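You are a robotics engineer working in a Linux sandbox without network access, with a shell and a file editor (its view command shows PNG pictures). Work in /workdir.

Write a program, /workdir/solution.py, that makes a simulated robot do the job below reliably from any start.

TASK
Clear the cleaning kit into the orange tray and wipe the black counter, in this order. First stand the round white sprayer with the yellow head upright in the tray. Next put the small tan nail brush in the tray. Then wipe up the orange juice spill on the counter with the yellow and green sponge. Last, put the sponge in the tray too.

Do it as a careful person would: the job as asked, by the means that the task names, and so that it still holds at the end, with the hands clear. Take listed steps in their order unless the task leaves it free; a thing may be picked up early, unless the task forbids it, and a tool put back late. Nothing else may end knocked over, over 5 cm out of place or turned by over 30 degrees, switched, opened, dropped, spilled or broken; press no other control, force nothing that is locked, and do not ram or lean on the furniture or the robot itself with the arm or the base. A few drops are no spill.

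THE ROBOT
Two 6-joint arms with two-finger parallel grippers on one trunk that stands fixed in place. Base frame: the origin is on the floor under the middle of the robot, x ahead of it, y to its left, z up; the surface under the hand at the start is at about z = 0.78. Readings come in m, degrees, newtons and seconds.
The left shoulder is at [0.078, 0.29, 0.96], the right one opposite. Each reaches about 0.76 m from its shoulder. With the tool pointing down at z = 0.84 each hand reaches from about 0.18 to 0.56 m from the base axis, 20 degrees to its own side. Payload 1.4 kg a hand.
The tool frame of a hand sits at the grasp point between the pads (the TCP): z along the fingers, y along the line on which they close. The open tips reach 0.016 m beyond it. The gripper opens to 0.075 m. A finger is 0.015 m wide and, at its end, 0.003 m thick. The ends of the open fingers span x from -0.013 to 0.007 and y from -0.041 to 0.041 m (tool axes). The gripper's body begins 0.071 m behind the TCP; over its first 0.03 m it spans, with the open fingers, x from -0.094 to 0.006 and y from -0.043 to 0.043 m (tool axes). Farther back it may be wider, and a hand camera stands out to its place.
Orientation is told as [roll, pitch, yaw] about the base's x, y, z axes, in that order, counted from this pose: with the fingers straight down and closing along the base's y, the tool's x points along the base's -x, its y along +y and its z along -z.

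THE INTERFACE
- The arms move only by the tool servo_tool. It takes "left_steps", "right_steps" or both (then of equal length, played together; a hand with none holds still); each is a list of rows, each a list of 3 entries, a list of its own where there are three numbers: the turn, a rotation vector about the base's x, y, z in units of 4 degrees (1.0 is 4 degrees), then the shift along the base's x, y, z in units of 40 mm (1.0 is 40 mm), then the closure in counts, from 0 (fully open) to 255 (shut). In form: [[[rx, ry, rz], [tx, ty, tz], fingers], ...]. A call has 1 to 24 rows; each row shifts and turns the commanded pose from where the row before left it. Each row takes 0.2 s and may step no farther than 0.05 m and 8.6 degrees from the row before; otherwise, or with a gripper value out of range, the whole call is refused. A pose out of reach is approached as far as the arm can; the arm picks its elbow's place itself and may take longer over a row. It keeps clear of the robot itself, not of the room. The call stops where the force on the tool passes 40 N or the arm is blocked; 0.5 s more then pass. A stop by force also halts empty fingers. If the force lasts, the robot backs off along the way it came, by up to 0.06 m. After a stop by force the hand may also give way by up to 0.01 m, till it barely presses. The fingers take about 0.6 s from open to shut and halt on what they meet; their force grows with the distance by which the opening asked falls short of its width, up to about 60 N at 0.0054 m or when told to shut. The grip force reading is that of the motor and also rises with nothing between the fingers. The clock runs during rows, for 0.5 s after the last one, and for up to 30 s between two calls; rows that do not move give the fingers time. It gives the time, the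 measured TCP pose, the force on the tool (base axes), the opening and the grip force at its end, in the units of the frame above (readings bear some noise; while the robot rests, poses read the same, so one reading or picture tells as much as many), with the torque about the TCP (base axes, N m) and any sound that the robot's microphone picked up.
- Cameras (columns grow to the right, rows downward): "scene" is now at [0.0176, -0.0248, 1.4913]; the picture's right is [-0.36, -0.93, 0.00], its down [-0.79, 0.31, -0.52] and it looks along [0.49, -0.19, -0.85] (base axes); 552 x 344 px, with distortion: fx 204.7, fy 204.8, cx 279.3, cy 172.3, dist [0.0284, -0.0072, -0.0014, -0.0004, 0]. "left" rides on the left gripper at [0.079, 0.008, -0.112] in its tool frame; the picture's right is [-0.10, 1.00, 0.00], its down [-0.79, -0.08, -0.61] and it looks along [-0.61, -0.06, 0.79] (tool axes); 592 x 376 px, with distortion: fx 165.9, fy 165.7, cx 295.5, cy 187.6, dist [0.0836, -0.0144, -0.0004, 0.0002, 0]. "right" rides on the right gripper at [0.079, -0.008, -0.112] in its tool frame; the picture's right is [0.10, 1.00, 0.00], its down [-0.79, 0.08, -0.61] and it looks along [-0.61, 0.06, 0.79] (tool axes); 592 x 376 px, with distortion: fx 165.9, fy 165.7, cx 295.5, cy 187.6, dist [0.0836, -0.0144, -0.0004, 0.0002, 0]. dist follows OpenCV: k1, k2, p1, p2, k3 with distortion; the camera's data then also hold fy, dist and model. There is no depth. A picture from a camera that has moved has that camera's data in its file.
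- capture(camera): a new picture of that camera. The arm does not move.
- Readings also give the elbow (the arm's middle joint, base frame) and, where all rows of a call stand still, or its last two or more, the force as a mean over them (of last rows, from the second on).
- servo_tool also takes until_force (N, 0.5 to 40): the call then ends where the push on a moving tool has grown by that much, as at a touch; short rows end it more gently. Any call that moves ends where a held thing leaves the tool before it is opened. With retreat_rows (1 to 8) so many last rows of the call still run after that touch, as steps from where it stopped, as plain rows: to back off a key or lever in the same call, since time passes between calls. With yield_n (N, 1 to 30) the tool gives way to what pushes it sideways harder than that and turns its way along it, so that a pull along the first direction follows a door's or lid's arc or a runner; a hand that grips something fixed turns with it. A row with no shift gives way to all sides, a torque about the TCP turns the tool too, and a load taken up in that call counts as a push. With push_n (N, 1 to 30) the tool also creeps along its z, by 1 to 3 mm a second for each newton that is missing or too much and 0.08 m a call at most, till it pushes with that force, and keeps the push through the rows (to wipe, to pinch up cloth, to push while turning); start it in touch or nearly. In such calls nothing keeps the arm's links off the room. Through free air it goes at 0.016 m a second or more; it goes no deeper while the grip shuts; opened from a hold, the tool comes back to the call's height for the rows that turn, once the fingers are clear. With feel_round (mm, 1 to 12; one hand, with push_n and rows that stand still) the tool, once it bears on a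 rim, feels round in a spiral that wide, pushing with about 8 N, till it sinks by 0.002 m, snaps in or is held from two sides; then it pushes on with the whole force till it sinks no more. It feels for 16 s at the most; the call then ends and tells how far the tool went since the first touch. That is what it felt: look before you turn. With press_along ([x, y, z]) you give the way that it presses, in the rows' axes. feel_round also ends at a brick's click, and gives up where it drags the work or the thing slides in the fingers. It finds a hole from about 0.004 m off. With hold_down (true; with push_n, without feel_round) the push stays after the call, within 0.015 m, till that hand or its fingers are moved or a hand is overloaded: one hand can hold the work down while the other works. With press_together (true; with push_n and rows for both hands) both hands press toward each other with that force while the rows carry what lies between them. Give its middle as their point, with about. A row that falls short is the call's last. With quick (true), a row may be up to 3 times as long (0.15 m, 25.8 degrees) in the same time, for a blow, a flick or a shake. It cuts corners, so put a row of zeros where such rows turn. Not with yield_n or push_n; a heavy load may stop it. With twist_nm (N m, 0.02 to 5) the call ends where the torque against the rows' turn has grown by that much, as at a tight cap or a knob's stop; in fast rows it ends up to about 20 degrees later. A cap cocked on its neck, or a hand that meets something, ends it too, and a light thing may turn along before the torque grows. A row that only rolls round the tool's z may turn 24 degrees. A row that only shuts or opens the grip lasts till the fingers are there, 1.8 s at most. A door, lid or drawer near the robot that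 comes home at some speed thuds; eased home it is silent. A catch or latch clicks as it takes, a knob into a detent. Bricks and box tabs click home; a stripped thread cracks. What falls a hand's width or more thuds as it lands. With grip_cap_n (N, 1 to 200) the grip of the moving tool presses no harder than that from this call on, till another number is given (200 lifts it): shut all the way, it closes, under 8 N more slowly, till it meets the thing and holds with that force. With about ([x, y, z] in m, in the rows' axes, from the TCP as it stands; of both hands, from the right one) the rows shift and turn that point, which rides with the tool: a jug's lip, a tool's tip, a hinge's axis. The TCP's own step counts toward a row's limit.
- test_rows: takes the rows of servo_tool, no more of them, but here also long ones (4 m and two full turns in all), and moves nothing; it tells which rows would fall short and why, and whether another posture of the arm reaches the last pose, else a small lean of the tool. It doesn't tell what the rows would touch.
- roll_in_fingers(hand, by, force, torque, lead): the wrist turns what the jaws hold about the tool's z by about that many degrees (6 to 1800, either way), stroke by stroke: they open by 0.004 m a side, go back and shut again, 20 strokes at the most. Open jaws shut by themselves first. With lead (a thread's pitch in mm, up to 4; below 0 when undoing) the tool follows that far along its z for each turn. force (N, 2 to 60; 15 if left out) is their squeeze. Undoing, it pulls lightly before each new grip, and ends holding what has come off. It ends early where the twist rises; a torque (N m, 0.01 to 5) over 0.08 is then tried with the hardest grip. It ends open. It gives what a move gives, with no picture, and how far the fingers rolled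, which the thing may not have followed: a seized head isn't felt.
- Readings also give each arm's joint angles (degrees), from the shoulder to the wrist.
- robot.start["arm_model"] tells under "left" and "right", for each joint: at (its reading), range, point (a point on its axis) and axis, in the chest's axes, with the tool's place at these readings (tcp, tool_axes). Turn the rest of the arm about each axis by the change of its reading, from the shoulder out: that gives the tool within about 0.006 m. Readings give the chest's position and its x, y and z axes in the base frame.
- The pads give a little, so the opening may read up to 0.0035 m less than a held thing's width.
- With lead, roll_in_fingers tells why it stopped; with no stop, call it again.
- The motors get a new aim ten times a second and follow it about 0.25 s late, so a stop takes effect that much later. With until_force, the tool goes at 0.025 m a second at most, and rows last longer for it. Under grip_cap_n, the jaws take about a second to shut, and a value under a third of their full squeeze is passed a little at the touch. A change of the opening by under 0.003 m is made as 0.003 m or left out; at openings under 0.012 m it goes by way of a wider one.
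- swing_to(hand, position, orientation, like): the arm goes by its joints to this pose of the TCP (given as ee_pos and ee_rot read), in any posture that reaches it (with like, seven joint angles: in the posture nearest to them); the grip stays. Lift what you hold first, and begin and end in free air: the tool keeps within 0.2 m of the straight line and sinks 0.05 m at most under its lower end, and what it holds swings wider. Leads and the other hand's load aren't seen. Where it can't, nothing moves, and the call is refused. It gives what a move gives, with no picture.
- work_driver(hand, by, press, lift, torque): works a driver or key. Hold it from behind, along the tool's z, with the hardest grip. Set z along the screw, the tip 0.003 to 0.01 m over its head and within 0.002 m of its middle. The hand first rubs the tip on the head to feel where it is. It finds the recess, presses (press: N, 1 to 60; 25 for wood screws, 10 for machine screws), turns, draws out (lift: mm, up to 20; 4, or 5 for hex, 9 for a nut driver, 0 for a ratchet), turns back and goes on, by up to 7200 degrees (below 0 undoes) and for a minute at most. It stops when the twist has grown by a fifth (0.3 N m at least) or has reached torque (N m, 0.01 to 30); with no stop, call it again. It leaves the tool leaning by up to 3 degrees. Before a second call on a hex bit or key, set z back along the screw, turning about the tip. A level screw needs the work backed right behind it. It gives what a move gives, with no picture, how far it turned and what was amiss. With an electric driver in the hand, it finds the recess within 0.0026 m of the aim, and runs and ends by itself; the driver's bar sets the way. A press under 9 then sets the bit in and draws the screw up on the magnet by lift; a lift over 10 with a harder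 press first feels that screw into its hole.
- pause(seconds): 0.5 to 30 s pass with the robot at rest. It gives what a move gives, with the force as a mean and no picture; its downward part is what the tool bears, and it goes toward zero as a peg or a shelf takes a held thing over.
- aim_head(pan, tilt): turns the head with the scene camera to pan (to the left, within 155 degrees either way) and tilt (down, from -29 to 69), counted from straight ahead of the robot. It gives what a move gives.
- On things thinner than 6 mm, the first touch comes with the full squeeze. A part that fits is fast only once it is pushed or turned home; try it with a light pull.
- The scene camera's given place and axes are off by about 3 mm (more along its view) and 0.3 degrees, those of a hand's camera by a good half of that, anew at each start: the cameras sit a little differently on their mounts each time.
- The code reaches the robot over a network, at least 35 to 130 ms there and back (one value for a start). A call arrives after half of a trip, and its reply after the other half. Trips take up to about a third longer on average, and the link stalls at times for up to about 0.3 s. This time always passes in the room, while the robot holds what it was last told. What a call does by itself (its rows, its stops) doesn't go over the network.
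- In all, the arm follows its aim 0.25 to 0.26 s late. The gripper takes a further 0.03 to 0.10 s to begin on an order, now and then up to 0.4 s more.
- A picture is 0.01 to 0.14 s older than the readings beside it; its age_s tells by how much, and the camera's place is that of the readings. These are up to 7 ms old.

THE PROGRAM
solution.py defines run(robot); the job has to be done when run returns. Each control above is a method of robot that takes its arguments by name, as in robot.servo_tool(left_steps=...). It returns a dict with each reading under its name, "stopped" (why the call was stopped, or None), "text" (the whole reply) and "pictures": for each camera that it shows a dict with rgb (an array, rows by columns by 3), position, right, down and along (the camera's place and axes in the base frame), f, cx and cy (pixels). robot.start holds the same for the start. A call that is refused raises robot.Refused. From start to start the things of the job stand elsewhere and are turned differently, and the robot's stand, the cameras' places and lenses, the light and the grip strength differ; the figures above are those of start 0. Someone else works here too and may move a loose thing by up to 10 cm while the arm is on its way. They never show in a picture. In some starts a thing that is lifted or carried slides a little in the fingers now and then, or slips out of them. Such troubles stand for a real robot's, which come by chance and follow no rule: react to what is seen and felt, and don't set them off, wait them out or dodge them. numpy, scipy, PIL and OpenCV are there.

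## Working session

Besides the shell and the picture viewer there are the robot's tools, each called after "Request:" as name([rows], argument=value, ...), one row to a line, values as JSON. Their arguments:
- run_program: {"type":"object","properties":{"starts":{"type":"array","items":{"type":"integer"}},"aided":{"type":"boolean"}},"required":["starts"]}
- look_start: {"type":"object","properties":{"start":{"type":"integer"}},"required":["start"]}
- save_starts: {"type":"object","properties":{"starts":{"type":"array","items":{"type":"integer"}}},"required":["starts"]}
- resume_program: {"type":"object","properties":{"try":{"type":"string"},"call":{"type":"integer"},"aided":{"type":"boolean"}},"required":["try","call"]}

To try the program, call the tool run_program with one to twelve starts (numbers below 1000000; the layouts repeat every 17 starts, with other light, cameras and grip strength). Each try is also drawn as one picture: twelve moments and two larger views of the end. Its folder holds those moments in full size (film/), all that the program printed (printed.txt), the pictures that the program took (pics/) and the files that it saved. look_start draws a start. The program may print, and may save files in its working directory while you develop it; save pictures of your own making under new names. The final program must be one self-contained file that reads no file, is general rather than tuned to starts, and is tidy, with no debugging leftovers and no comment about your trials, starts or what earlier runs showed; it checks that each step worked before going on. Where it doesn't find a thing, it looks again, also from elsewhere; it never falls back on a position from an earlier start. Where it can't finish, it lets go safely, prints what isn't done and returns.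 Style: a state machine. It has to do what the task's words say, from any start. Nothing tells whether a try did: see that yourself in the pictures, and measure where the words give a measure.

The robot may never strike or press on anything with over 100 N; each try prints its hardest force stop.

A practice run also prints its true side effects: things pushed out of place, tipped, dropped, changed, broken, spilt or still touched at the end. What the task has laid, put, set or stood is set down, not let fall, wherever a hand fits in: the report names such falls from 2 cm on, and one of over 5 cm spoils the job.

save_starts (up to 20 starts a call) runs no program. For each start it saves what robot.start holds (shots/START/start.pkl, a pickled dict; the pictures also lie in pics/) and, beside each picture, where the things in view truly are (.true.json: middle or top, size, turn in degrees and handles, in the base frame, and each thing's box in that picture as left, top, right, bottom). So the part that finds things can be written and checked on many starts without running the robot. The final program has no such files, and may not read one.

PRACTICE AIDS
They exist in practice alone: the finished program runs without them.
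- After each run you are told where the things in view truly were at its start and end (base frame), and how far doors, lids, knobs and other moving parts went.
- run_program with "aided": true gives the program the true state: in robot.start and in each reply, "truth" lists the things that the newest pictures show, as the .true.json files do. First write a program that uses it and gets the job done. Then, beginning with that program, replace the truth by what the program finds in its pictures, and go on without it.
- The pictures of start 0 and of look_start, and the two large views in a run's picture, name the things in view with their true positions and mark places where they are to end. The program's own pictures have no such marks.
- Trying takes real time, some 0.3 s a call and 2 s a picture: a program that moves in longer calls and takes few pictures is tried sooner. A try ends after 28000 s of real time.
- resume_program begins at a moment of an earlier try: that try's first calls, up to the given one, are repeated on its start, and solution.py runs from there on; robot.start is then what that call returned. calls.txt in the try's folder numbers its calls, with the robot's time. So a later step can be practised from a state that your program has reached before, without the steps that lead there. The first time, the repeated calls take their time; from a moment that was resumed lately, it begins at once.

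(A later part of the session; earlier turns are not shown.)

```bash
cd /workdir && cat src/10_geometry.py src/20_shapes.py src/40_arm.py
```

```text
"""Clear the cleaning kit into the orange tray and wipe the juice off the counter.

A state machine (class Job) does the four steps in order and looks at the result of each.
Things are found by fitting their outlines in the pictures. The tray also serves as the target
against which the arms' joint readings are calibrated. Lengths are in metres, angles in degrees,
and a pose is a 4 x 4 matrix in the base frame; most functions also take stacks of poses.
"""
import itertools
import re

import cv2
import numpy as np
from scipy.ndimage import distance_transform_edt, gaussian_filter1d, map_coordinates
from scipy.spatial.transform import Rotation

COUNTER = 0.78
X, Y, Z = np.eye(3)


class Setback(Exception):
    """A step did not go as planned and has to be tried again."""


# ---------------------------------------------------------------- geometry

def unit(v):
    return v / (np.linalg.norm(v, axis=-1, keepdims=True) + 1e-12)


def wrap(angle, period=360.0):
    return (angle + period / 2) % period - period / 2


def shift(offset):
    offset = np.asarray(offset, float)
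    pose = np.tile(np.eye(4), offset.shape[:-1] + (1, 1))
    pose[..., :3, 3] = offset
    return pose


def turn(rotvec):
    rotvec = np.asarray(rotvec, float)
    pose = np.tile(np.eye(4), rotvec.shape[:-1] + (1, 1))
    matrices = Rotation.from_rotvec(rotvec.reshape(-1, 3), degrees=True).as_matrix()
    pose[..., :3, :3] = matrices.reshape(rotvec.shape[:-1] + (3, 3))
    return pose


def about(axis, angle):
    return turn(np.multiply.outer(angle, axis))


def upright(x, y, z, yaw):
    return shift(np.stack(np.broadcast_arrays(x, y, z), -1)) @ about(Z, yaw)


def tool_turn(heading, lean=0.0, roll=0.0):
    """Fingers down, their tips swung toward the heading by lean, the camera behind them."""
    return about(Z, heading) @ about(X, roll) @ about(Y, 180.0 - np.asarray(lean))


def place_of(pose):
    return pose[..., :3, 3]


def yaw_of(pose):
    return np.degrees(np.arctan2(pose[..., 1, 0], pose[..., 0, 0]))


def tilt_of(pose):
    return np.degrees(np.arccos(np.clip(pose[..., 2, 2], -1, 1)))


def inverse(pose):
    return np.linalg.inv(pose)


def apply(pose, points):
    return points @ np.swapaxes(pose[..., :3, :3], -1, -2) + pose[..., None, :3, 3]


def difference(start, end):
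    """The rotation vector and the shift that lead from one pose to another."""
    rotation = Rotation.from_matrix(end[:3, :3] @ start[:3, :3].T)
    return rotation.as_rotvec(degrees=True), place_of(end) - place_of(start)


def displaced(pose, rotvec, offset):
    """The pose turned about its own origin and shifted, both in the base's axes."""
    return shift(place_of(pose) + offset) @ turn(rotvec) @ shift(-place_of(pose)) @ pose


def between(start, end, step, step_angle=5.0):
    """Evenly spaced poses on the straight way after start, up to end."""
    rotvec, offset = difference(start, end)
    count = int(max(1, np.ceil(np.linalg.norm(offset) / step),
                    np.ceil(np.linalg.norm(rotvec) / step_angle)))
    share = np.arange(1, count + 1)[:, None] / count
    return displaced(start, share * rotvec, share * offset)


def raised(pose, height):
    return shift(Z * height) @ pose


def standing(pose, height=COUNTER):
    return upright(pose[0, 3], pose[1, 3], height, yaw_of(pose))


def aligned(pose, like):
    """A block looks the same turned by half a turn: take the turn that is nearer to a known pose."""
    return pose if pose[:3, 0] @ like[:3, 0] >= 0 else pose @ about(Z, 180.0)


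def differ(first, second, length, angle):
    rotvec, offset = difference(first, second)
    return np.linalg.norm(offset) > length or np.linalg.norm(rotvec) > angle


def grid(*ranges):
    """All combinations of the ranges, as one array for each."""
    return np.array(list(itertools.product(*ranges)), float).T


def corners(xs, ys, zs):
    return grid(xs, ys, zs).T


def slab(length, width, radius, *heights):
    """The outline of a rounded rectangle at each of the heights."""
    angle = np.radians(np.add.outer([0, 90, 180, 270], np.linspace(0, 90, 5)))
    x = np.array([[1], [-1], [-1], [1]]) * (length / 2 - radius) + radius * np.cos(angle)
    y = np.array([[1], [1], [-1], [-1]]) * (width / 2 - radius) + radius * np.sin(angle)
    return np.vstack([np.c_[x.ravel(), y.ravel(), np.full(x.size, z)] for z in heights])


def lathe(*profile):
    """Rings round the z axis, each given as (radius, height)."""
    angle = np.linspace(0, 2 * np.pi, 20, endpoint=False)
    return np.vstack([np.c_[r * np.cos(angle), r * np.sin(angle), np.full(20, z)]
                      for r, z in profile])


def box_distance(points, low, high):
    """Signed distance of points from an axis-parallel box."""
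    out = np.array([np.maximum(a - p, p - b) for p, a, b in zip(np.moveaxis(points, -1, 0), low, high)])
    return np.sqrt((np.maximum(out, 0) ** 2).sum(0)) + np.minimum(out.max(0), 0)


def robust_fit(residuals, spread, scales, start=None):
    """Parameters, expected within spread of zero, that bring most residuals (pixels) to zero."""
    spread = np.asarray(spread, float)
    x = np.zeros(len(spread)) if start is None else start / spread
    steps = np.eye(len(x)) * 1e-3
    for scale in scales:
        for _ in range(6):
            r = residuals(x * spread)
            slope = np.stack([(residuals((x + s) * spread) - r) * 1e3 for s in steps], 1)
            weighted = slope.T * (0.5 / (1 + (r / scale) ** 2) ** 2)
            change = np.linalg.solve(weighted @ slope + np.eye(len(x)), -weighted @ r - x)
            x = x + change
            if np.abs(change).max() < 0.003:
                break
    return x * spread, residuals(x * spread)


# ---------------------------------------------------------------- shapes
# A thing's frame lies in the middle of its underside, x along its length (or its nozzle).
# "parts" gives, for each colour, the convex solids that make up its outline.

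class Tray:
    name = "tray"
    floor, rim = 0.004, 0.058
    half_floor = np.array([0.112, 0.080])
    parts = {"orange": [
        np.vstack([slab(0.276, 0.213, 0.021, 0.0485, 0.0535), slab(0.265, 0.202, 0.016, rim)]),
        np.vstack([slab(0.222, 0.163, 0.011, 0.0005), slab(0.260, 0.194, 0.011, 0.052)])]}

    @classmethod
    def distance(cls, points):
        """Signed distance from the walls and the rim."""
        height = points[..., 2]
        out = box_distance(points[..., :2], -cls.half_floor, cls.half_floor)
        flare = 0.014 * np.clip(height / 0.05, 0, 1)
        wall = np.maximum(np.maximum(flare - out, out - flare - 0.005), height - cls.rim)
        lip = box_distance(np.stack([out, height], -1), [0.014, 0.048], [0.027, cls.rim])
        return np.minimum(wall, lip)


def in_tray(pose, tray):
    return bool(np.all(np.abs(place_of(inverse(tray) @ pose)[:2]) < Tray.half_floor))


class Block:
    """A box-like thing of two "layers", its top first, that is taken across its width."""
    approach, headroom = shift([0, 0, -0.07]), 0.0
    best_lean, tumbled, symmetric = 20, False, True

    @classmethod
    def distance(cls, points):
        return box_distance(points, cls.size * [-0.5, -0.5, 0], cls.size * [0.5, 0.5, 1])

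    @classmethod
    def skin(cls):
        return corners(np.linspace(-0.5, 0.5, 7), (-0.5, 0, 0.5), (0, 1)) * cls.size

    @classmethod
    def rolled(cls, angle):
        """The block's pose when it is rolled about its length by the angle and rests on a surface."""
        pose = about(X, angle) @ shift(-Z * cls.size[2] / 2)
        return raised(pose, -apply(pose, np.vstack(list(cls.layers.values())))[:, 2].min())

    @classmethod
    def rolled_layers(cls, angle):
        return {colour: apply(cls.rolled(angle), solid) for colour, solid in cls.layers.items()}


class Brush(Block):
    name = "nail brush"
    size = np.array([0.095, 0.036, 0.034])
    width, grip_opening, give = 0.036, 0.0, 0.0
    approach_opening, release_opening, fingertips_at = 0.062, 0.048, 0.008
    layers = {"tan": np.vstack([slab(0.0946, 0.0356, 0.012, 0.018, 0.0295),
                                slab(0.0866, 0.0276, 0.008, 0.034)]),
              "white": slab(0.068, 0.023, 0.004, 0.0, 0.018)}
    parts = {"tan": [layers["tan"]]}


class BrushOnSide(Brush):
    """A block that has tumbled is taken by its upper edge; on its side, its top faces along y."""
    size, layers = Brush.size[[0, 2, 1]], Brush.rolled_layers(-90)
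    parts = {"tan": [layers["tan"]]}
    best_lean, tumbled, symmetric, fingertips_at = 0, True, False, 0.02


class BrushOnBack(Brush):
    layers = Brush.rolled_layers(180)
    parts = {"tan": [layers["tan"]]}
    best_lean, tumbled, fingertips_at = 0, True, 0.02


class Sponge(Block):
    name = "sponge"
    size = np.array([0.094, 0.064, 0.032])
    width, grip_opening, give = 0.041, 0.041, 0.006
    approach_opening, release_opening, fingertips_at = 0.075, 0.075, 0.009
    layers = {"green": slab(0.0905, 0.062, 0.003, 0.023, 0.031),
              "yellow": slab(0.0905, 0.062, 0.003, 0.0, 0.023)}
    parts = {"sponge": [slab(0.0905, 0.062, 0.003, 0.002, 0.0295)]}


class SpongeOnSide(Sponge):
    size, layers = Sponge.size[[0, 2, 1]], Sponge.rolled_layers(-90)
    parts = {"sponge": [np.vstack(list(layers.values()))]}
    width, grip_opening, approach_opening, release_opening = 0.02, 0.02, 0.06, 0.05
    best_lean, tumbled, symmetric, fingertips_at = 0, True, False, 0.042


class SpongeOnBack(Sponge):
    layers = Sponge.rolled_layers(180)
    best_lean, tumbled, fingertips_at = 0, True, 0.016


class BrushTop(Brush):
    """In the tray the sides take on its orange, and only the top keeps its own colour."""
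    parts = {"tan": [np.vstack([slab(0.0946, 0.0356, 0.012, 0.027), slab(0.0866, 0.0276, 0.008, 0.034)])]}


class SpongeTop(Sponge):
    parts = {"green": [slab(0.0905, 0.062, 0.003, 0.026, 0.031)]}


TUMBLED = {Brush: (BrushOnSide, BrushOnBack), Sponge: (SpongeOnSide, SpongeOnBack)}


class Sprayer:
    name, tumbled, symmetric = "sprayer", False, False
    width, grip_opening, give = 0.016, 0.0, 0.0
    approach_opening, release_opening = 0.06, 0.05
    approach, headroom = shift([0.04, 0, -0.045]), 0.035
    profile = ((0.036, 0), (0.040, 0.015), (0.044, 0.05), (0.0435, 0.065), (0.040, 0.08),
               (0.032, 0.097), (0.021, 0.109), (0.013, 0.114))
    head = np.array([[x, y, z] for y in (-0.0075, 0.0075) for x, z in (
        (-0.023, 0.163), (-0.022, 0.175), (-0.003, 0.189), (0.047, 0.188), (0.047, 0.174),
        (0.005, 0.164))])
    parts = {"yellow": [head, lathe((0.0098, 0.143), (0.0098, 0.166))],
             "white": [lathe(*profile), lathe((0.013, 0.11), (0.013, 0.125))]}

    @classmethod
    def distance(cls, points):
        off_axis = np.hypot(points[..., 0], points[..., 1])
        along = points[..., 2] - np.clip(points[..., 2], 0.02, 0.07)
        return np.min([np.hypot(off_axis, along) - 0.045,
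                       box_distance(points, [-0.016, -0.016, 0.11], [0.016, 0.016, 0.145]),
                       box_distance(points, [-0.024, -0.01, 0.143], [0.058, 0.01, 0.19]),
                       box_distance(points, [0.025, -0.006, 0.112], [0.066, 0.006, 0.17])], 0)

    @classmethod
    def skin(cls):
        return np.vstack([lathe(*cls.profile[:6]), cls.head, [[0.066, 0, 0.114], [0.058, 0, 0.18]]])


class Gripper:
    """The hand's shape in its tool frame."""
    widest, for_nudging = 0.075, 0.015
    # Cross-sections of a finger: z, x of its back and front edges, thickness.
    finger = np.array([[0.016, -0.008, 0.007, 0.003], [-0.005, -0.022, 0.008, 0.007],
                       [-0.045, -0.051, 0.011, 0.018], [-0.066, -0.060, 0.010, 0.024]])

    @classmethod
    def solids(cls, opening):
        """The convex solids that hide part of the hand camera's picture."""
        half = opening / 2
        solids = [corners((-0.094, 0.006), (-0.048, 0.048), (-0.085, -0.06)),
                  corners((-0.075, -0.014), (-0.03, 0.03), (-0.18, -0.07)),
                  corners((-0.094, 0.01), (-half - 0.024, half + 0.024), (-0.07, -0.06))]
        for side in (-1, 1):
            solids.append(np.vstack([corners((back, front), (side * half, side * (half + t)), (z,))
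                                     for z, back, front, t in cls.finger]))
        return solids

    @classmethod
    def fingers(cls, opening):
        depth = np.linspace(-0.016, 0.056, 10)
        back, front, thick = (np.interp(depth, -cls.finger[:, 0], cls.finger[:, k]) for k in (1, 2, 3))
        return np.vstack([corners((b, (b + f) / 2, f), side * (opening / 2 + np.array([0, t])), (-d,))
                          for d, b, f, t in zip(depth, back, front, thick) for side in (-1, 1)])

    @classmethod
    def body(cls, opening):
        half = max(0.048, opening / 2 + 0.024)
        return np.vstack([
            corners(np.linspace(-0.094, 0.01, 6), np.linspace(-half, half, 7), (-0.058,)),
            corners((-0.094, -0.044, 0.006), (-0.045, 0, 0.045), (-0.08, -0.10)),
            corners((-0.074, -0.014), (-0.025, 0.025), (-0.125, -0.15)),
            corners((0.02, 0.045), (-0.012, 0.012), (-0.116,)),
            corners((0.071, 0.086, 0.101), (-0.021, 0.021), (-0.136, -0.107))])


# ---------------------------------------------------------------- arms

class Arm:
    """One arm. Poses are the hand's true ones: the readings corrected by calibrate()."""

    SHOULDER, UPPER, FORE, KINK, WRIST = 0.02, 0.264, 0.25224, 13.76, 0.074
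    TOOL = shift([0.044, 0, 0.1663])
    # Joint ranges; the elbow's ends short of being stretched.
    LOW = np.array([-148.0, -88, 26, -88, 2, -118])
    HIGH = np.array([173.0, 118, 175, 88, 178, 118])
    # By how much friction makes each joint trail its command.
    LAG = np.array([0.17, 0.6, 0.3, 0.24, 0.25, 0.25])
    WRIST_MOTOR = apply(about(Y, -90), lathe((0.036, -0.03), (0.036, 0.03), (0.036, 0.076))[::2])

    def __init__(self, robot, side):
        self.robot, self.side = robot, side
        self.sign = 1 if side == "right" else -1
        self.base = shift(np.add(robot.start["chest position"], [0.06, -0.3 * self.sign, 0]))
        self.joint_error, self.base_error = np.zeros(6), np.zeros(3)
        self.lead, self.closure = np.zeros(6), 0
        self.load = self.held = None
        self.calibrated = False
        self.take_readings(robot.start)
        self.mount = inverse(self.read_pose) @ View(robot.start["pictures"][side]).pose

    def take_readings(self, reply):
        self.read_pose = shift(reply[self.side + "_ee_pos"])
        rotation = Rotation.from_euler("xyz", reply[self.side + "_ee_rot"], degrees=True)
        self.read_pose[:3, :3] = rotation.as_matrix() * [-1, 1, -1]
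        self.opening = reply[self.side + "_opening"]
        self.grip_force = reply[self.side + "_grip_force"]

    def holds(self):
        return self.opening > 0.008 and self.grip_force > 2.0

    # Kinematics of the ideal arm.

    def frames(self, joints):
        """Poses of the shoulder, the elbow, the forearm's end, the wrist's middle and the tool."""
        q = np.moveaxis(joints, -1, 0)
        chain = [self.base @ about(Z, self.sign * q[0]) @ shift(X * self.SHOULDER)]
        for angle, length in ((q[1], self.UPPER), (q[2] - self.KINK, self.FORE),
                              (q[3] + self.KINK, self.WRIST)):
            chain.append(chain[-1] @ about(Y, angle) @ shift(Z * length))
        hand = about(X, self.sign * (q[4] - 90)) @ about(Z, self.sign * q[5]) @ self.TOOL
        return chain + [chain[-1] @ hand]

    def solve(self, tool):
        """Joints for a tool pose; a pose out of reach gives joints out of range."""
        local = inverse(self.base) @ tool @ inverse(self.TOOL)
        azimuth = np.degrees(np.arctan2(local[..., 1, 3], local[..., 0, 3]))
        local = about(Z, -azimuth) @ local
        pitch = np.arctan2(local[..., 0, 2], local[..., 2, 2]) % (2 * np.pi)
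        out = local[..., 0, 3] - self.WRIST * np.sin(pitch) - self.SHOULDER
        up = local[..., 2, 3] - self.WRIST * np.cos(pitch)
        bend = np.arccos(np.clip((out ** 2 + up ** 2 - self.UPPER ** 2 - self.FORE ** 2)
                                 / (2 * self.UPPER * self.FORE), -1, 1))
        upper = np.arctan2(out, up) - np.arctan2(self.FORE * np.sin(bend),
                                                 self.UPPER + self.FORE * np.cos(bend))
        pitch, upper, bend = np.degrees([pitch, upper, bend])
        hand = about(Y, -pitch) @ local
        swing = np.degrees(np.arctan2(-hand[..., 1, 2], hand[..., 2, 2]))
        spin = np.degrees(np.arctan2(-hand[..., 0, 1], hand[..., 0, 0]))
        return np.stack([self.sign * azimuth, upper, bend + self.KINK, pitch - upper - bend - self.KINK,
                         90 + self.sign * swing, self.sign * spin], -1)

    # Kinematics of the real arm.

    def joints_for(self, tool):
        return self.solve(shift(-self.base_error) @ tool)

    def pose_for(self, joints):
        return shift(self.base_error) @ self.frames(joints)[-1]

    def joint_range(self):
        return self.LOW + np.maximum(self.joint_error, 0), self.HIGH + np.minimum(self.joint_error, 0)

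    def margin(self, tool):
        """The least room that any joint has left at a tool pose; below zero it is out of reach."""
        joints, (low, high) = self.joints_for(tool), self.joint_range()
        return np.minimum(joints - low, high - joints).min(-1)

    def strain(self, tool):
        """By how much the elbow is too straight at a tool pose to guide the hand precisely."""
        return np.maximum(54 - self.joints_for(tool)[..., 2] + self.joint_error[2], 0)

    def nearest(self, tool, spare=3.0):
        """The joints within range that come nearest to a tool pose."""
        low, high = self.joint_range()
        return np.clip(self.joints_for(tool), low + spare, high - spare)

    def bearing(self, point):
        offset = point - place_of(self.base)
        return np.degrees(np.arctan2(offset[..., 1], offset[..., 0]))

    @property
    def pose(self):
        return self.pose_for(self.solve(self.read_pose) + self.joint_error)

    def skin(self, tool, opening):
        """Points on the hand and the wrist."""
        wrist = shift(self.base_error) @ self.frames(self.joints_for(tool))[-2]
        return np.concatenate([apply(tool, np.vstack([Gripper.fingers(opening), Gripper.body(opening)])),
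                               apply(wrist, self.WRIST_MOTOR)], -2)

    def spine(self, tool):
        """Points along the middle of the arm and the hand."""
        chain = [place_of(frame) + self.base_error for frame in self.frames(self.joints_for(tool))]
        return np.stack([first + share * (last - first) for first, last in zip(chain, chain[1:])
                         for share in np.linspace(0.2, 1, 5)], -2)

    # Sight.

    def look(self):
        """A view from the hand's camera, with the camera where it truly is."""
        picture = self.robot.capture(camera=self.side)["pictures"][self.side]
        view = View(picture, inverse(self.mount), self.opening)
        self.read_pose = view.pose @ inverse(self.mount)
        view.pose = self.pose @ self.mount
        return view

    def calibrate(self, sightings, tray):
        """Fit the arm's errors to sightings of the tray, each (view, pose as read, outline rays).

        Returns whether the fit explains what was seen.
        """
        read = np.stack([sighting[1] for sighting in sightings])
        joints = self.solve(read)

        def errors(x):
            """The readings are off mainly in orientation, so the base makes up for the place."""
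            return x[:6], x[6:] + place_of(read - self.frames(joints + x[:6])[-1]).mean(0)

        def residuals(x):
            self.joint_error, self.base_error = errors(x)
            gaps = []
            for tool, (view, _, rays) in zip(self.pose_for(joints + x[:6]), sightings):
                view.pose = tool @ self.mount
                gaps.append(view.gaps(tray, Tray.parts["orange"], rays[::3]))
            return np.concatenate(gaps)

        robust_fit(residuals, (0.6, 0.6, 0.6, 3, 3, 3, 0.008, 0.008, 0.005), (25, 10, 4, 1.5))
        self.calibrated = np.mean([outline_found(view, Tray, tray, "orange", rays)
                                   for view, _, rays in sightings]) > 0.7
        if not self.calibrated:
            self.joint_error, self.base_error = np.zeros(6), np.zeros(3)
        return self.calibrated

    # Motion.

    def play(self, rows, **options):
        reply = self.robot.servo_tool(**{self.side + "_steps": rows}, **options)
        self.take_readings(reply)
        if reply["stopped"]:
            self.lead = np.zeros(6)
        return reply["stopped"]

    def play_through(self, aims, **options):
        """Go through joint readings; returns why it stopped, if so, and the readings left.

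        Each joint's command leads it by its lag. The rows count from where the hand is,
        so they also make up for what it missed before.
        """
        joints, leads = np.vstack([self.solve(self.read_pose), aims]), [self.lead]
        for aim, step in zip(aims, np.diff(joints, axis=0)):
            gain = np.interp(aim[2], (32, 48), (0, 7))   # a straight elbow's lag is erratic
            leads.append(np.clip(leads[-1] + gain * step, -self.LAG, self.LAG))
        commands, self.lead = self.frames(joints + leads)[-1], leads[-1]
        rows, aim_of_row = [], []
        for k, (rotvec, offset) in enumerate(map(difference, commands, commands[1:])):
            count = 1 + int(max(np.linalg.norm(rotvec) / 8.0, np.linalg.norm(offset) / 0.045))
            rows += [[(rotvec / count / 4).tolist(), (offset / count / 0.04).tolist(), self.closure]] * count
            aim_of_row += [k] * count
        for first in range(0, len(rows), 24):
            stopped = self.play(rows[first:first + 24], **options)
            if stopped:
                row = re.search(r"row (\d+)", stopped)
                return stopped, aims[aim_of_row[first:][:int(row[1]) if row else 1][-1]:]
        return None, []

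    def follow(self, path, **options):
        """Lead the hand along the poses, one a row; returns why it stopped early, if it did.

        A soft thing that gives in the fingers can be reported as lost; then the hand goes on.
        """
        aims = self.joints_for(np.asarray(path)) - self.joint_error
        for _ in range(6):
            stopped, aims = self.play_through(aims, **options)
            if not (stopped and "left the tool" in stopped and self.holds()):
                break
        return stopped

    def move(self, goal, step=0.012, **options):
        return self.follow(between(self.pose, goal, step, 4.0), **options)

    def settle(self, goal):
        """Close the gap that the soft joints leave, above all in the way that the fingers close."""
        for _ in range(3):
            rotvec, offset = difference(np.eye(4), inverse(goal) @ self.pose)
            if np.all(np.abs(offset) < (0.004, 0.002, 0.003)) and np.linalg.norm(rotvec) < 2:
                break
            stopped = self.move(goal)
            if stopped:
                return stopped
        return None

    def creep(self, start, goal):
        """Go along a straight way in short steps and get back onto it after each."""
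        for station in [start, *between(start, goal, 0.009)]:
            stopped = self.settle(station)
            if stopped:
                return stopped
        return None

    def set_fingers(self, opening, rows=4, **options):
        self.closure = int(np.clip(round(255 * (1 - opening / Gripper.widest)), 0, 255))
        return self.play([[[0, 0, 0], [0, 0, 0], self.closure]] * rows, **options)
```

```bash
cd /workdir && cat src/30_vision.py
```

```text
# ---------------------------------------------------------------- vision

class View:
    """A picture and its camera. For a hand camera, hand is the tool's pose in the camera's frame."""

    # Hue range, saturation range and least chroma (of 255).
    COLOURS = {"orange": (3, 17, 0.30, 1.0, 18), "tan": (18, 38, 0.28, 0.85, 14),
               "green": (90, 165, 0.12, 1.0, 6), "yellow": (39, 66, 0.38, 1.0, 10)}

    def __init__(self, picture, hand=None, opening=None):
        axes = np.array([picture["right"], picture["down"], picture["along"]], float).T
        self.pose = shift(picture["position"])
        self.pose[:3, :3] = Rotation.from_matrix(axes).as_matrix()
        self.focal = picture["f"]
        self.matrix = np.array([[picture["f"], 0, picture["cx"]],
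                                [0, picture.get("fy", picture["f"]), picture["cy"]], [0, 0, 1.0]])
        self.lens = np.array(picture.get("dist", np.zeros(5)), float)
        self.image = white_balanced(developed(np.asarray(picture["rgb"], np.float32)))
        self.hue, self.saturation, value = cv2.split(cv2.cvtColor(self.image / 255, cv2.COLOR_RGB2HSV))
        self.value = value * 255
        hidden = np.ones(self.value.shape, bool)
        hidden[1:-1, 1:-1] = False
        if hand is not None:
            hidden |= self.silhouette(self.pose @ hand, Gripper.solids(opening))
        self.hidden = grown(hidden, 4)

    def project(self, points):
        """Pixels of base-frame points."""
        local = apply(inverse(self.pose), points)
        x, y = np.moveaxis(local[..., :2] / np.maximum(local[..., 2:], 1e-3), -1, 0)
        k1, k2, p1, p2, k3 = self.lens
        r = np.minimum(x * x + y * y, 4.5)
        gain = 1 + r * (k1 + r * (k2 + r * k3))
        flat = np.stack([x * gain + 2 * p1 * x * y + p2 * (r + 2 * x * x),
                         y * gain + 2 * p2 * x * y + p1 * (r + 2 * y * y)], -1)
        return np.clip(flat * np.diag(self.matrix)[:2] + self.matrix[:2, 2], -3000, 3000)

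    def rays(self, pixels):
        """Directions of pixels in the camera's own axes."""
        if len(pixels) == 0:
            return np.zeros((0, 3))
        flat = cv2.undistortPointsIter(np.asarray(pixels, float).reshape(-1, 1, 2), self.matrix,
                                       self.lens, None, None, (3, 30, 1e-6))[:, 0]
        return unit(np.c_[flat, np.ones(len(flat))])

    def on_level(self, pixels, height):
        """Where the pixels' rays come down to that height."""
        rays = self.rays(pixels) @ self.pose[:3, :3].T
        eye = place_of(self.pose)
        return eye + rays * ((height - eye[2]) / np.minimum(rays[:, 2], -0.02))[:, None]

    def silhouette(self, pose, solids):
        mask = np.zeros(self.value.shape, np.uint8)
        for solid in solids:
            points = apply(pose, solid)
            points = points[apply(inverse(self.pose), points)[:, 2] > 0.005]
            if len(points) > 2:
                hull = cv2.convexHull(self.project(points).astype(np.float32))
                cv2.fillConvexPoly(mask, np.round(hull * 8).astype(np.int32), 1, shift=3)
        return mask > 0

    def mask(self, colour):
        if colour == "sponge":
            return closed(self.mask("green") | self.mask("yellow"))
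        if colour == "rough":
            smooth = cv2.GaussianBlur(self.value, (0, 0), 1.5) + 1e-3
            return cv2.GaussianBlur(np.abs(self.value / smooth - 1), (0, 0), 1.5) > 0.028
        if colour == "white":
            return (self.saturation < 0.25) & (self.value > 62)
        hue0, hue1, least, most, chroma = self.COLOURS[colour]
        mask = ((self.hue >= hue0) & (self.hue <= hue1) & (self.saturation >= least)
                & (self.saturation <= most) & (self.value * self.saturation >= chroma))
        return closed(mask) if colour == "green" else mask

    def outline(self, blob):
        """Rays along the part of a blob's edge that is in plain view, to a fraction of a pixel."""
        contours = cv2.findContours(blob.astype(np.uint8), cv2.RETR_EXTERNAL, cv2.CHAIN_APPROX_NONE)[0]
        edge = gaussian_filter1d(max(contours, key=len)[:, 0].astype(float), 1.5, axis=0, mode="wrap")
        along = unit(np.roll(edge, -1, 0) - np.roll(edge, 1, 0))
        outward = np.c_[-along[:, 1], along[:, 0]]
        samples = edge[:, None] + outward[:, None] * np.arange(-3, 3.6, 0.5)[:, None]
        colour = np.stack([map_coordinates(self.image[..., k], samples[..., ::-1].transpose(2, 0, 1),
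                                           order=1, mode="nearest") for k in range(3)], -1)
        contrast = colour[:, :1] - colour[:, -1:]
        strength = (contrast ** 2).sum(-1)
        inside = np.clip(((colour - colour[:, -1:]) * contrast).sum(-1) / (strength + 1e-6), 0, 1)
        column, row = np.round(edge).astype(int).T
        keep = ~self.hidden[row, column] & (strength[:, 0] > 100)
        pixels = (edge + outward * (inside.sum(1, keepdims=True) / 2 - 3.25))[keep]
        return self.rays(pixels[::1 + len(pixels) // 250])

    def gaps(self, pose, solids, rays):
        """By how many pixels each ray passes outside the solids, when they are at that pose."""
        to_camera = inverse(self.pose) @ pose
        gaps = []
        for solid in solids:
            seen = unit(apply(to_camera, solid))
            axis = unit(seen.sum(0))
            across = unit(np.cross(axis, Y))
            flat = seen @ np.c_[across, np.cross(axis, across)] / np.maximum(seen @ axis, 0.05)[:, None]
            hull = seen[cv2.convexHull(flat.astype(np.float32), returnPoints=False)[:, 0]]
            gaps.append((rays @ unit(np.cross(np.roll(hull, -1, 0), hull)).T).max(1))
        return np.min(gaps, 0) * self.focal


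def developed(image):
    """The image with less grain; a very dark one is also brightened."""
    level = max(np.percentile(image.max(-1), 80), 1.0)
    if level > 58:
        return cv2.GaussianBlur(image, (0, 0), 0.7)
    return (100 * (cv2.GaussianBlur(image, (0, 0), 1.2) / level) ** 0.75).astype(np.float32)


def white_balanced(image):
    """The image with its colour cast taken out, so that what is nearly grey in it comes out grey."""
    pixels = image[::4, ::4].reshape(-1, 3)
    pixels = pixels[(pixels.min(1) > 35) & (pixels.max(1) < 240)]
    tints, cast = pixels / pixels.mean(1, keepdims=True), np.ones(3, np.float32)
    for play in (0.2, 0.1, 0.06):
        grey = tints[np.abs(tints - cast).max(1) < play]
        if len(grey) > 100:
            cast = np.median(grey, 0)
    return image / cast


def grown(mask, radius):
    disc = cv2.getStructuringElement(cv2.MORPH_ELLIPSE, (2 * radius + 1, 2 * radius + 1))
    return cv2.dilate(mask.astype(np.uint8), disc) > 0


def closed(mask):
    return cv2.morphologyEx(mask.astype(np.uint8), cv2.MORPH_CLOSE, np.ones((3, 3))) > 0


def blobs(mask, least=15):
    """The mask's connected patches, largest first."""
    mask = cv2.morphologyEx(mask.astype(np.uint8), cv2.MORPH_OPEN, np.ones((3, 3)))
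    _, labels, stats, _ = cv2.connectedComponentsWithStats(mask)
    order = 1 + np.argsort(-stats[1:, cv2.CC_STAT_AREA])
    return [labels == k for k in order if stats[k, cv2.CC_STAT_AREA] >= least]


def hull_of(blob):
    hull = cv2.convexHull(pixels_of(blob).astype(np.int32))
    return cv2.fillConvexPoly(np.zeros(blob.shape, np.uint8), hull, 1) > 0


def pixels_of(mask):
    return np.argwhere(mask)[:, ::-1]


def footprint(view, blob, height):
    """Middle, length, width and yaw of the smallest rectangle round a blob at that height."""
    points = view.on_level(pixels_of(blob & grown(~blob, 1)), height)[:, :2]
    middle, sides, yaw = cv2.minAreaRect(points.astype(np.float32))
    return np.array(middle), max(sides), min(sides), yaw + (90 if sides[1] > sides[0] else 0)


def refine(view, shape, pose, edges, spread, scales=(6, 2.5, 1.0), pivot=None):
    """Fit a pose to outline rays (by colour); spread holds the play along and about the axes.

    The axes are the base's, through the thing's origin, unless a pivot's pose gives others.
    Returns the pose and the share of the rays that lie on its outline.
    """
    free = np.flatnonzero(spread)
    pivot = shift(place_of(pose)) if pivot is None else pivot
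    local = inverse(pivot) @ pose

    def posed(x):
        change = np.zeros(6)
        change[free] = x
        return pivot @ shift(change[:3]) @ turn(change[3:]) @ local

    def residuals(x):
        trial = posed(x)
        return np.concatenate([view.gaps(trial, shape.parts[c], rays) for c, rays in edges.items()])

    x, gaps = robust_fit(residuals, np.asarray(spread)[free], scales)
    return posed(x), np.mean(np.abs(gaps) < 1.3)


def filled(view, shape, pose, colour):
    """How much of a thing's visible silhouette has its colour, and how much of it is visible."""
    region = view.silhouette(pose, shape.parts[colour])
    visible = region & ~view.hidden
    return view.mask(colour)[visible].sum() / max(visible.sum(), 1), visible.sum() / max(region.sum(), 1)


def find_tray(view, last=None):
    """The tray's pose; given its last pose, most of it may be hidden."""
    patches = blobs(view.mask("orange"), 100)[:3]
    rays = np.vstack([np.zeros((0, 3))] + [view.outline(blob) for blob in patches])
    if len(rays) < 40:
        return None
    middle, _, _, yaw = footprint(view, patches[0], COUNTER + Tray.rim)
    guesses = ([] if last is None else [last]) + [upright(*middle, COUNTER, yaw + extra) for extra in (0, 90)]
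    best, best_share = None, 0.55 if last is None else 0.25
    for guess in guesses:
        pose, _ = refine(view, Tray, guess, {"orange": rays}, (0.05, 0.05, 0, 0, 0, 20))
        share = outline_found(view, Tray, pose, "orange", rays)
        if share > best_share:
            best, best_share = pose, share + 0.03
    return best


def find_either_way(view, shape, tray, last=None):
    """A thing's shape as it lies, tumbled or not, and its pose; None if it is not seen."""
    pose = find_thing(view, shape, tray, last)
    if shape is Sprayer or (pose is not None and in_tray(pose, tray)):
        return None if pose is None else (shape, pose)
    best, best_match = None, 0.6
    for way in (shape, *TUMBLED[shape]):
        pose = find_thing(view, way, tray, last) if way.tumbled else pose
        match = 0.0 if pose is None else layers_match(view, way, pose) + 0.05 * (not way.tumbled)
        if match > best_match:
            best, best_match = (way, pose), match
        if match > 0.9:
            break
    return best


def layers_match(view, shape, pose):
    """The share of a block's silhouette in which its top's colour is there or not as it should be."""
    (top_colour, top), (other_colour, other) = shape.layers.items()
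    seen = [view.silhouette(pose, [solid]) & ~view.hidden for solid in (top, other)]
    whole = seen[0] | seen[1]
    eye, outward = place_of(inverse(pose) @ view.pose), top.mean(0) - other.mean(0)
    top_seen = seen[0] if (eye - top.mean(0)) @ outward > 0 else seen[0] & ~seen[1]
    if not whole.any():
        return 0.0
    coloured = view.mask(top_colour)
    worth = 1 - 0.2 * ~(top_seen | coloured | view.mask(other_colour))
    if top_colour == "tan" and coloured[whole].any():
        # Through the bristles the wood looks paler and rough; the juice is of a deeper colour.
        tones = view.saturation[whole & coloured]
        coloured &= (view.saturation > 0.84 * np.percentile(tones, 80)) | ~view.mask("rough")
        worth *= 1 - 3 * max(np.median(tones) - 0.5, 0)
    return np.mean(((coloured == top_seen) * worth)[whole])


def find_thing(view, shape, tray, last=None):
    """The pose of a thing of the kit. Given its last pose, it is sought near that, height included."""
    play = 0.0 if last is None else 0.008
    if shape is Sprayer:
        return find_sprayer(view, play, last)
    if shape.tumbled:
        return find_tumbled(view, shape, *((np.eye(4), 0.88) if last is None else (last, 0.05)))
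    if last is None or in_tray(last, tray):
        pose = find_block(view, BrushTop if shape is Brush else SpongeTop, tray, 0.15, play)
        if pose is not None and in_tray(pose, tray):
            return pose
    return find_block(view, shape, *((np.eye(4), 0.88) if last is None else (last, 0.15)), play)


def find_block(view, shape, near, reach, height_play):
    """The pose of the brush or the sponge lying flat within reach of another pose."""
    (colour, _), = shape.parts.items()
    best, best_score = None, 0.62
    patches = blobs(view.mask(colour), 40)[:6]
    if colour == "tan":
        patches += [part for blob in patches[:3] for part in blobs(paler_part(view, blob), 40)[:1]]
    for blob in patches:
        middle, length, _, yaw = footprint(view, blob, COUNTER + shape.size[2] - 0.006)
        rays = view.outline(blob)
        if not 0.04 < length < 0.26 or len(rays) < 20:
            continue
        if np.linalg.norm(middle - near[:2, 3]) > reach:
            continue
        if shape is Sponge and not is_sponge_coloured(view, blob):
            continue
        for guess in block_guesses(view, shape, blob, middle, length, yaw):
            pose, share = refine(view, shape, guess, {colour: rays}, (0.03, 0.03, height_play, 0, 0, 30))
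            fill, visible = filled(view, shape, pose, colour)
            score = outline_found(view, shape, pose, colour, rays) * fill + 0.05 * share
            if visible > 0.45 and abs(pose[2, 3] - COUNTER) < 0.02 and score > best_score:
                best, best_score = pose, score
            if score > 0.92:
                break
    return best


def find_tumbled(view, shape, near, reach):
    """The pose of a block on its side or on its back; the bristles may hide part of the brush's wood."""
    (colour, _), = shape.parts.items()
    best, best_score = None, 0.0
    for blob in map(hull_of, blobs(closed(view.mask(colour)), 25)[:6]):
        middle, length, _, yaw = footprint(view, blob, COUNTER + shape.size[2] / 2)
        rays = view.outline(blob)
        if not 0.04 < length < 0.26 or len(rays) < 20 or np.linalg.norm(middle - near[:2, 3]) > reach:
            continue
        for extra in range(0, 360, 45):
            pose, _ = refine(view, shape, upright(*middle, COUNTER, yaw + extra), {colour: rays},
                             (0.03, 0.03, 0, 0, 0, 30))
            region = view.silhouette(pose, shape.parts[colour]) & ~view.hidden
            overlap = (region & blob).sum() / ((region | blob) & ~view.hidden).sum()
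            fit = overlap * (1 + outline_found(view, shape, pose, colour, rays)) / 2
            score = fit * layers_match(view, shape, pose) if fit > 0.58 else 0.0
            if score > best_score:
                best, best_score = pose, score
    return best


def sponge_lies_flat(view, spot):
    """Whether the sponge is seen to lie level near that spot, rather than tilted or lifted."""
    for shape in (SpongeTop, Sponge):
        (colour, solids), = shape.parts.items()
        for blob in blobs(view.mask(colour) & grown(view.silhouette(spot, solids), 30), 500)[:1]:
            rays = view.outline(blob)
            if len(rays) > 40:
                pose, share = refine(view, shape, spot, {colour: rays}, (0.02, 0.02, 0.008, 0, 0, 20), (20, 6, 1.0))
                if share > 0.72 and pose[2, 3] < spot[2, 3] + 0.014:
                    return True
    return False


def paler_part(view, blob):
    """Where the brush and the juice run into each other, the brush is the paler and brighter one."""
    core = blob & ~grown(~blob, 2)
    if not core.any():
        return core
    level, _ = cv2.threshold((255 * view.saturation[core]).astype(np.uint8), 0, 1, cv2.THRESH_OTSU)
    pale = blob & (255 * view.saturation <= level)
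    pale = cv2.morphologyEx(pale.astype(np.uint8), cv2.MORPH_OPEN, np.ones((5, 5))) > 0
    if not pale.any() or not (core & ~pale).any():
        return pale
    return pale & (np.percentile(view.value[pale], 70) > 1.2 * np.median(view.value[core & ~pale]))


def block_guesses(view, shape, blob, middle, length, yaw):
    """Poses to start a fit from: the blob's own, then its ends, as it may run into a neighbour."""
    for extra in (0, 90, 45, -45):
        yield upright(*middle, COUNTER, yaw + extra)
    if length > 1.2 * shape.size[0]:
        for end, extra in itertools.product((-1, 1), (0, 90, 45, -45)):
            spare = length - (shape.size[0] if extra == 0 else 0.055)
            yield upright(*middle, COUNTER, yaw) @ upright(end * spare / 2, 0, 0, extra)


def outline_found(view, shape, pose, colour, rays):
    """The share of a thing's expected outline along which an edge was seen."""
    region = view.silhouette(pose, shape.parts[colour])
    expected = pixels_of(region & grown(~region, 1) & ~view.hidden)
    rays = rays[np.abs(view.gaps(pose, shape.parts[colour], rays)) < 1.2 + len(expected) / 400]
    if len(expected) < 10 or len(rays) < 10:
        return 0.0
    nearest = np.arccos(np.clip(view.rays(expected) @ rays.T, -1, 1).max(1)) * view.focal
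    return np.mean(nearest < 2.5)


def is_sponge_coloured(view, blob):
    """Green alone may be soap, yellow alone the sprayer; the sponge's green is the darker one."""
    green, yellow = (blob & view.mask("green")).sum(), (blob & view.mask("yellow")).sum()
    return green > 0.03 * blob.sum() and (yellow > 0.02 * blob.sum()
                                          or np.median(view.saturation[blob]) < 0.6)


def sprayer_heads(view):
    """The patches that may be the sprayer's head: yellow, and in part purer than the sponge."""
    pure = view.saturation > 0.72
    return [blob for blob in blobs(view.mask("yellow"), 15)[:5] if pure[blob].mean() > 0.2]


def find_sprayer(view, height_play=0.0, last=None):
    """The pose of the sprayer standing upright; given its last pose, turned about like that."""
    best, best_score = None, 0.6
    tilt_play = 250 * height_play
    for blob in sprayer_heads(view):
        middle, _, _, yaw = footprint(view, blob, COUNTER + 0.176)
        edges = {"yellow": view.outline(blob)}
        if len(edges["yellow"]) < 12:
            continue
        yaws = yaw + np.array([0, 180, 90, -90]) if last is None else [yaw_of(last)]
        guesses = [upright(*middle, COUNTER, guess) @ shift([-0.008, 0, 0]) for guess in yaws]
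        for guess in ([] if last is None else [last]) + guesses:
            pose, _ = refine(view, Sprayer, guess, edges, (0.03, 0.03, 0, 0, 0, 40), (4, 1.5))
            pose, score = fit_sprayer(view, pose, edges, (0.02, 0.02, height_play, tilt_play, tilt_play, 20))
            if score > best_score:
                best, best_score = pose, score
            if score > 0.88:
                return best
    return best


def fit_sprayer(view, pose, edges, spread):
    """Refine the sprayer's pose with the outline of its body as well; returns it with a score."""
    body = blobs(view.mask("white") & grown(view.silhouette(pose, Sprayer.parts["white"]), 9), 60)
    if not body:
        return pose, 0.0
    pose, _ = refine(view, Sprayer, pose, dict(edges, white=view.outline(body[0])), spread, (3, 1.0))
    on_head = np.mean(np.abs(view.gaps(pose, Sprayer.parts["yellow"], edges["yellow"])) < 1.5)
    fills = [filled(view, Sprayer, pose, colour)[0] for colour in Sprayer.parts]
    return pose, (on_head + sum(fills)) / 3 if min(fills) > 0.45 else 0.0


def find_held(view, shape, tool, held):
    """A held thing's pose in the tool's frame, given how it was held before; None if unclear."""
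    edges = {}
    for colour, solids in shape.parts.items():
        expected = view.silhouette(tool @ held, solids) & ~view.hidden
        patches = blobs(view.mask(colour) & grown(expected, 45), 100)
        if not patches:
            return None
        edges[colour] = view.outline(max(patches, key=lambda blob: (blob & expected).sum()))
    if min(map(len, edges.values())) < 20:
        return None
    pose, _ = refine(view, shape, tool @ held, edges, (0.005, 0.001, 0.005, 1, 10, 1), (12, 4, 1.5), tool)
    found = [outline_found(view, shape, pose, colour, rays) for colour, rays in edges.items()]
    fills = [filled(view, shape, pose, colour)[0] for colour in edges]
    return inverse(tool) @ pose if np.mean(found) > 0.4 and min(fills) > 0.6 else None


def covered(view, things):
    """The pixels that show the things."""
    mask = np.zeros(view.value.shape, bool)
    for shape, pose in things.items():
        for solids in shape.parts.values():
            mask |= view.silhouette(pose, solids)
    return grown(mask, 2)


class Spill:
    """The juice: the largest flat tan patch with bare counter round it."""

    def __init__(self, view, patch):
        self.juice = self.outset = view.on_level(pixels_of(patch), COUNTER)
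        self.brightness = np.median(view.value[patch])

    @classmethod
    def find(cls, view, things):
        known = covered(view, things)
        for patch in blobs(view.mask("tan") & ~known, 60):
            middle, length, width, _ = footprint(view, patch, COUNTER)
            border = grown(patch, 5) & ~grown(patch, 2) & ~known
            bare = np.mean(view.value[border] < 0.6 * np.median(view.value[patch]))
            if bare > 0.75 and 0.04 < width and length < 0.25 and np.linalg.norm(middle) < 0.8:
                return cls(view, patch)
        return None

    def look_again(self, view, things, clutter):
        """Note the juice that is left; the film that a wipe leaves is much darker."""
        wet = view.mask("tan") & (view.value > 0.55 * self.brightness) & ~covered(view, things)
        points = view.on_level(pixels_of(wet), COUNTER)
        away = np.linalg.norm(points[:, None] - self.outset[::5], axis=-1).min(-1)
        points = points[(away < 0.05) & (clutter.distance(points) > 0.005)]
        self.juice = points if len(points) > 2 else points[:0]


class Clutter:
    """The other things on the counter: a map of the distance from all that is not dark."""

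    CORNER, CELL, CELLS, HEIGHT = np.array([0.1, -0.8]), 0.005, (180, 320), 0.04

    def __init__(self, view, things, spill):
        cells = np.moveaxis(np.indices(self.CELLS), 0, -1) * self.CELL + self.CORNER
        pixels = view.project(np.insert(cells, 2, COUNTER, -1))
        juice = np.zeros(view.value.shape, bool)
        juice[tuple(np.round(view.project(spill.outset)).astype(int).T[::-1])] = True
        bright = (view.value > 0.6 * spill.brightness) & ~covered(view, things) & ~grown(juice, 3)
        busy = np.any([np.zeros_like(bright), *blobs(bright, 30)], 0)
        taken = map_coordinates(busy, np.moveaxis(pixels[..., ::-1], -1, 0), order=0, cval=1)
        self.gaps = (distance_transform_edt(~taken) - distance_transform_edt(taken)) * self.CELL

    def distance(self, points):
        cells = np.moveaxis((points[..., :2] - self.CORNER) / self.CELL, -1, 0)
        beside = map_coordinates(self.gaps, cells, order=1, mode="nearest")
        return np.maximum(beside, points[..., 2] - COUNTER - self.HEIGHT)
```

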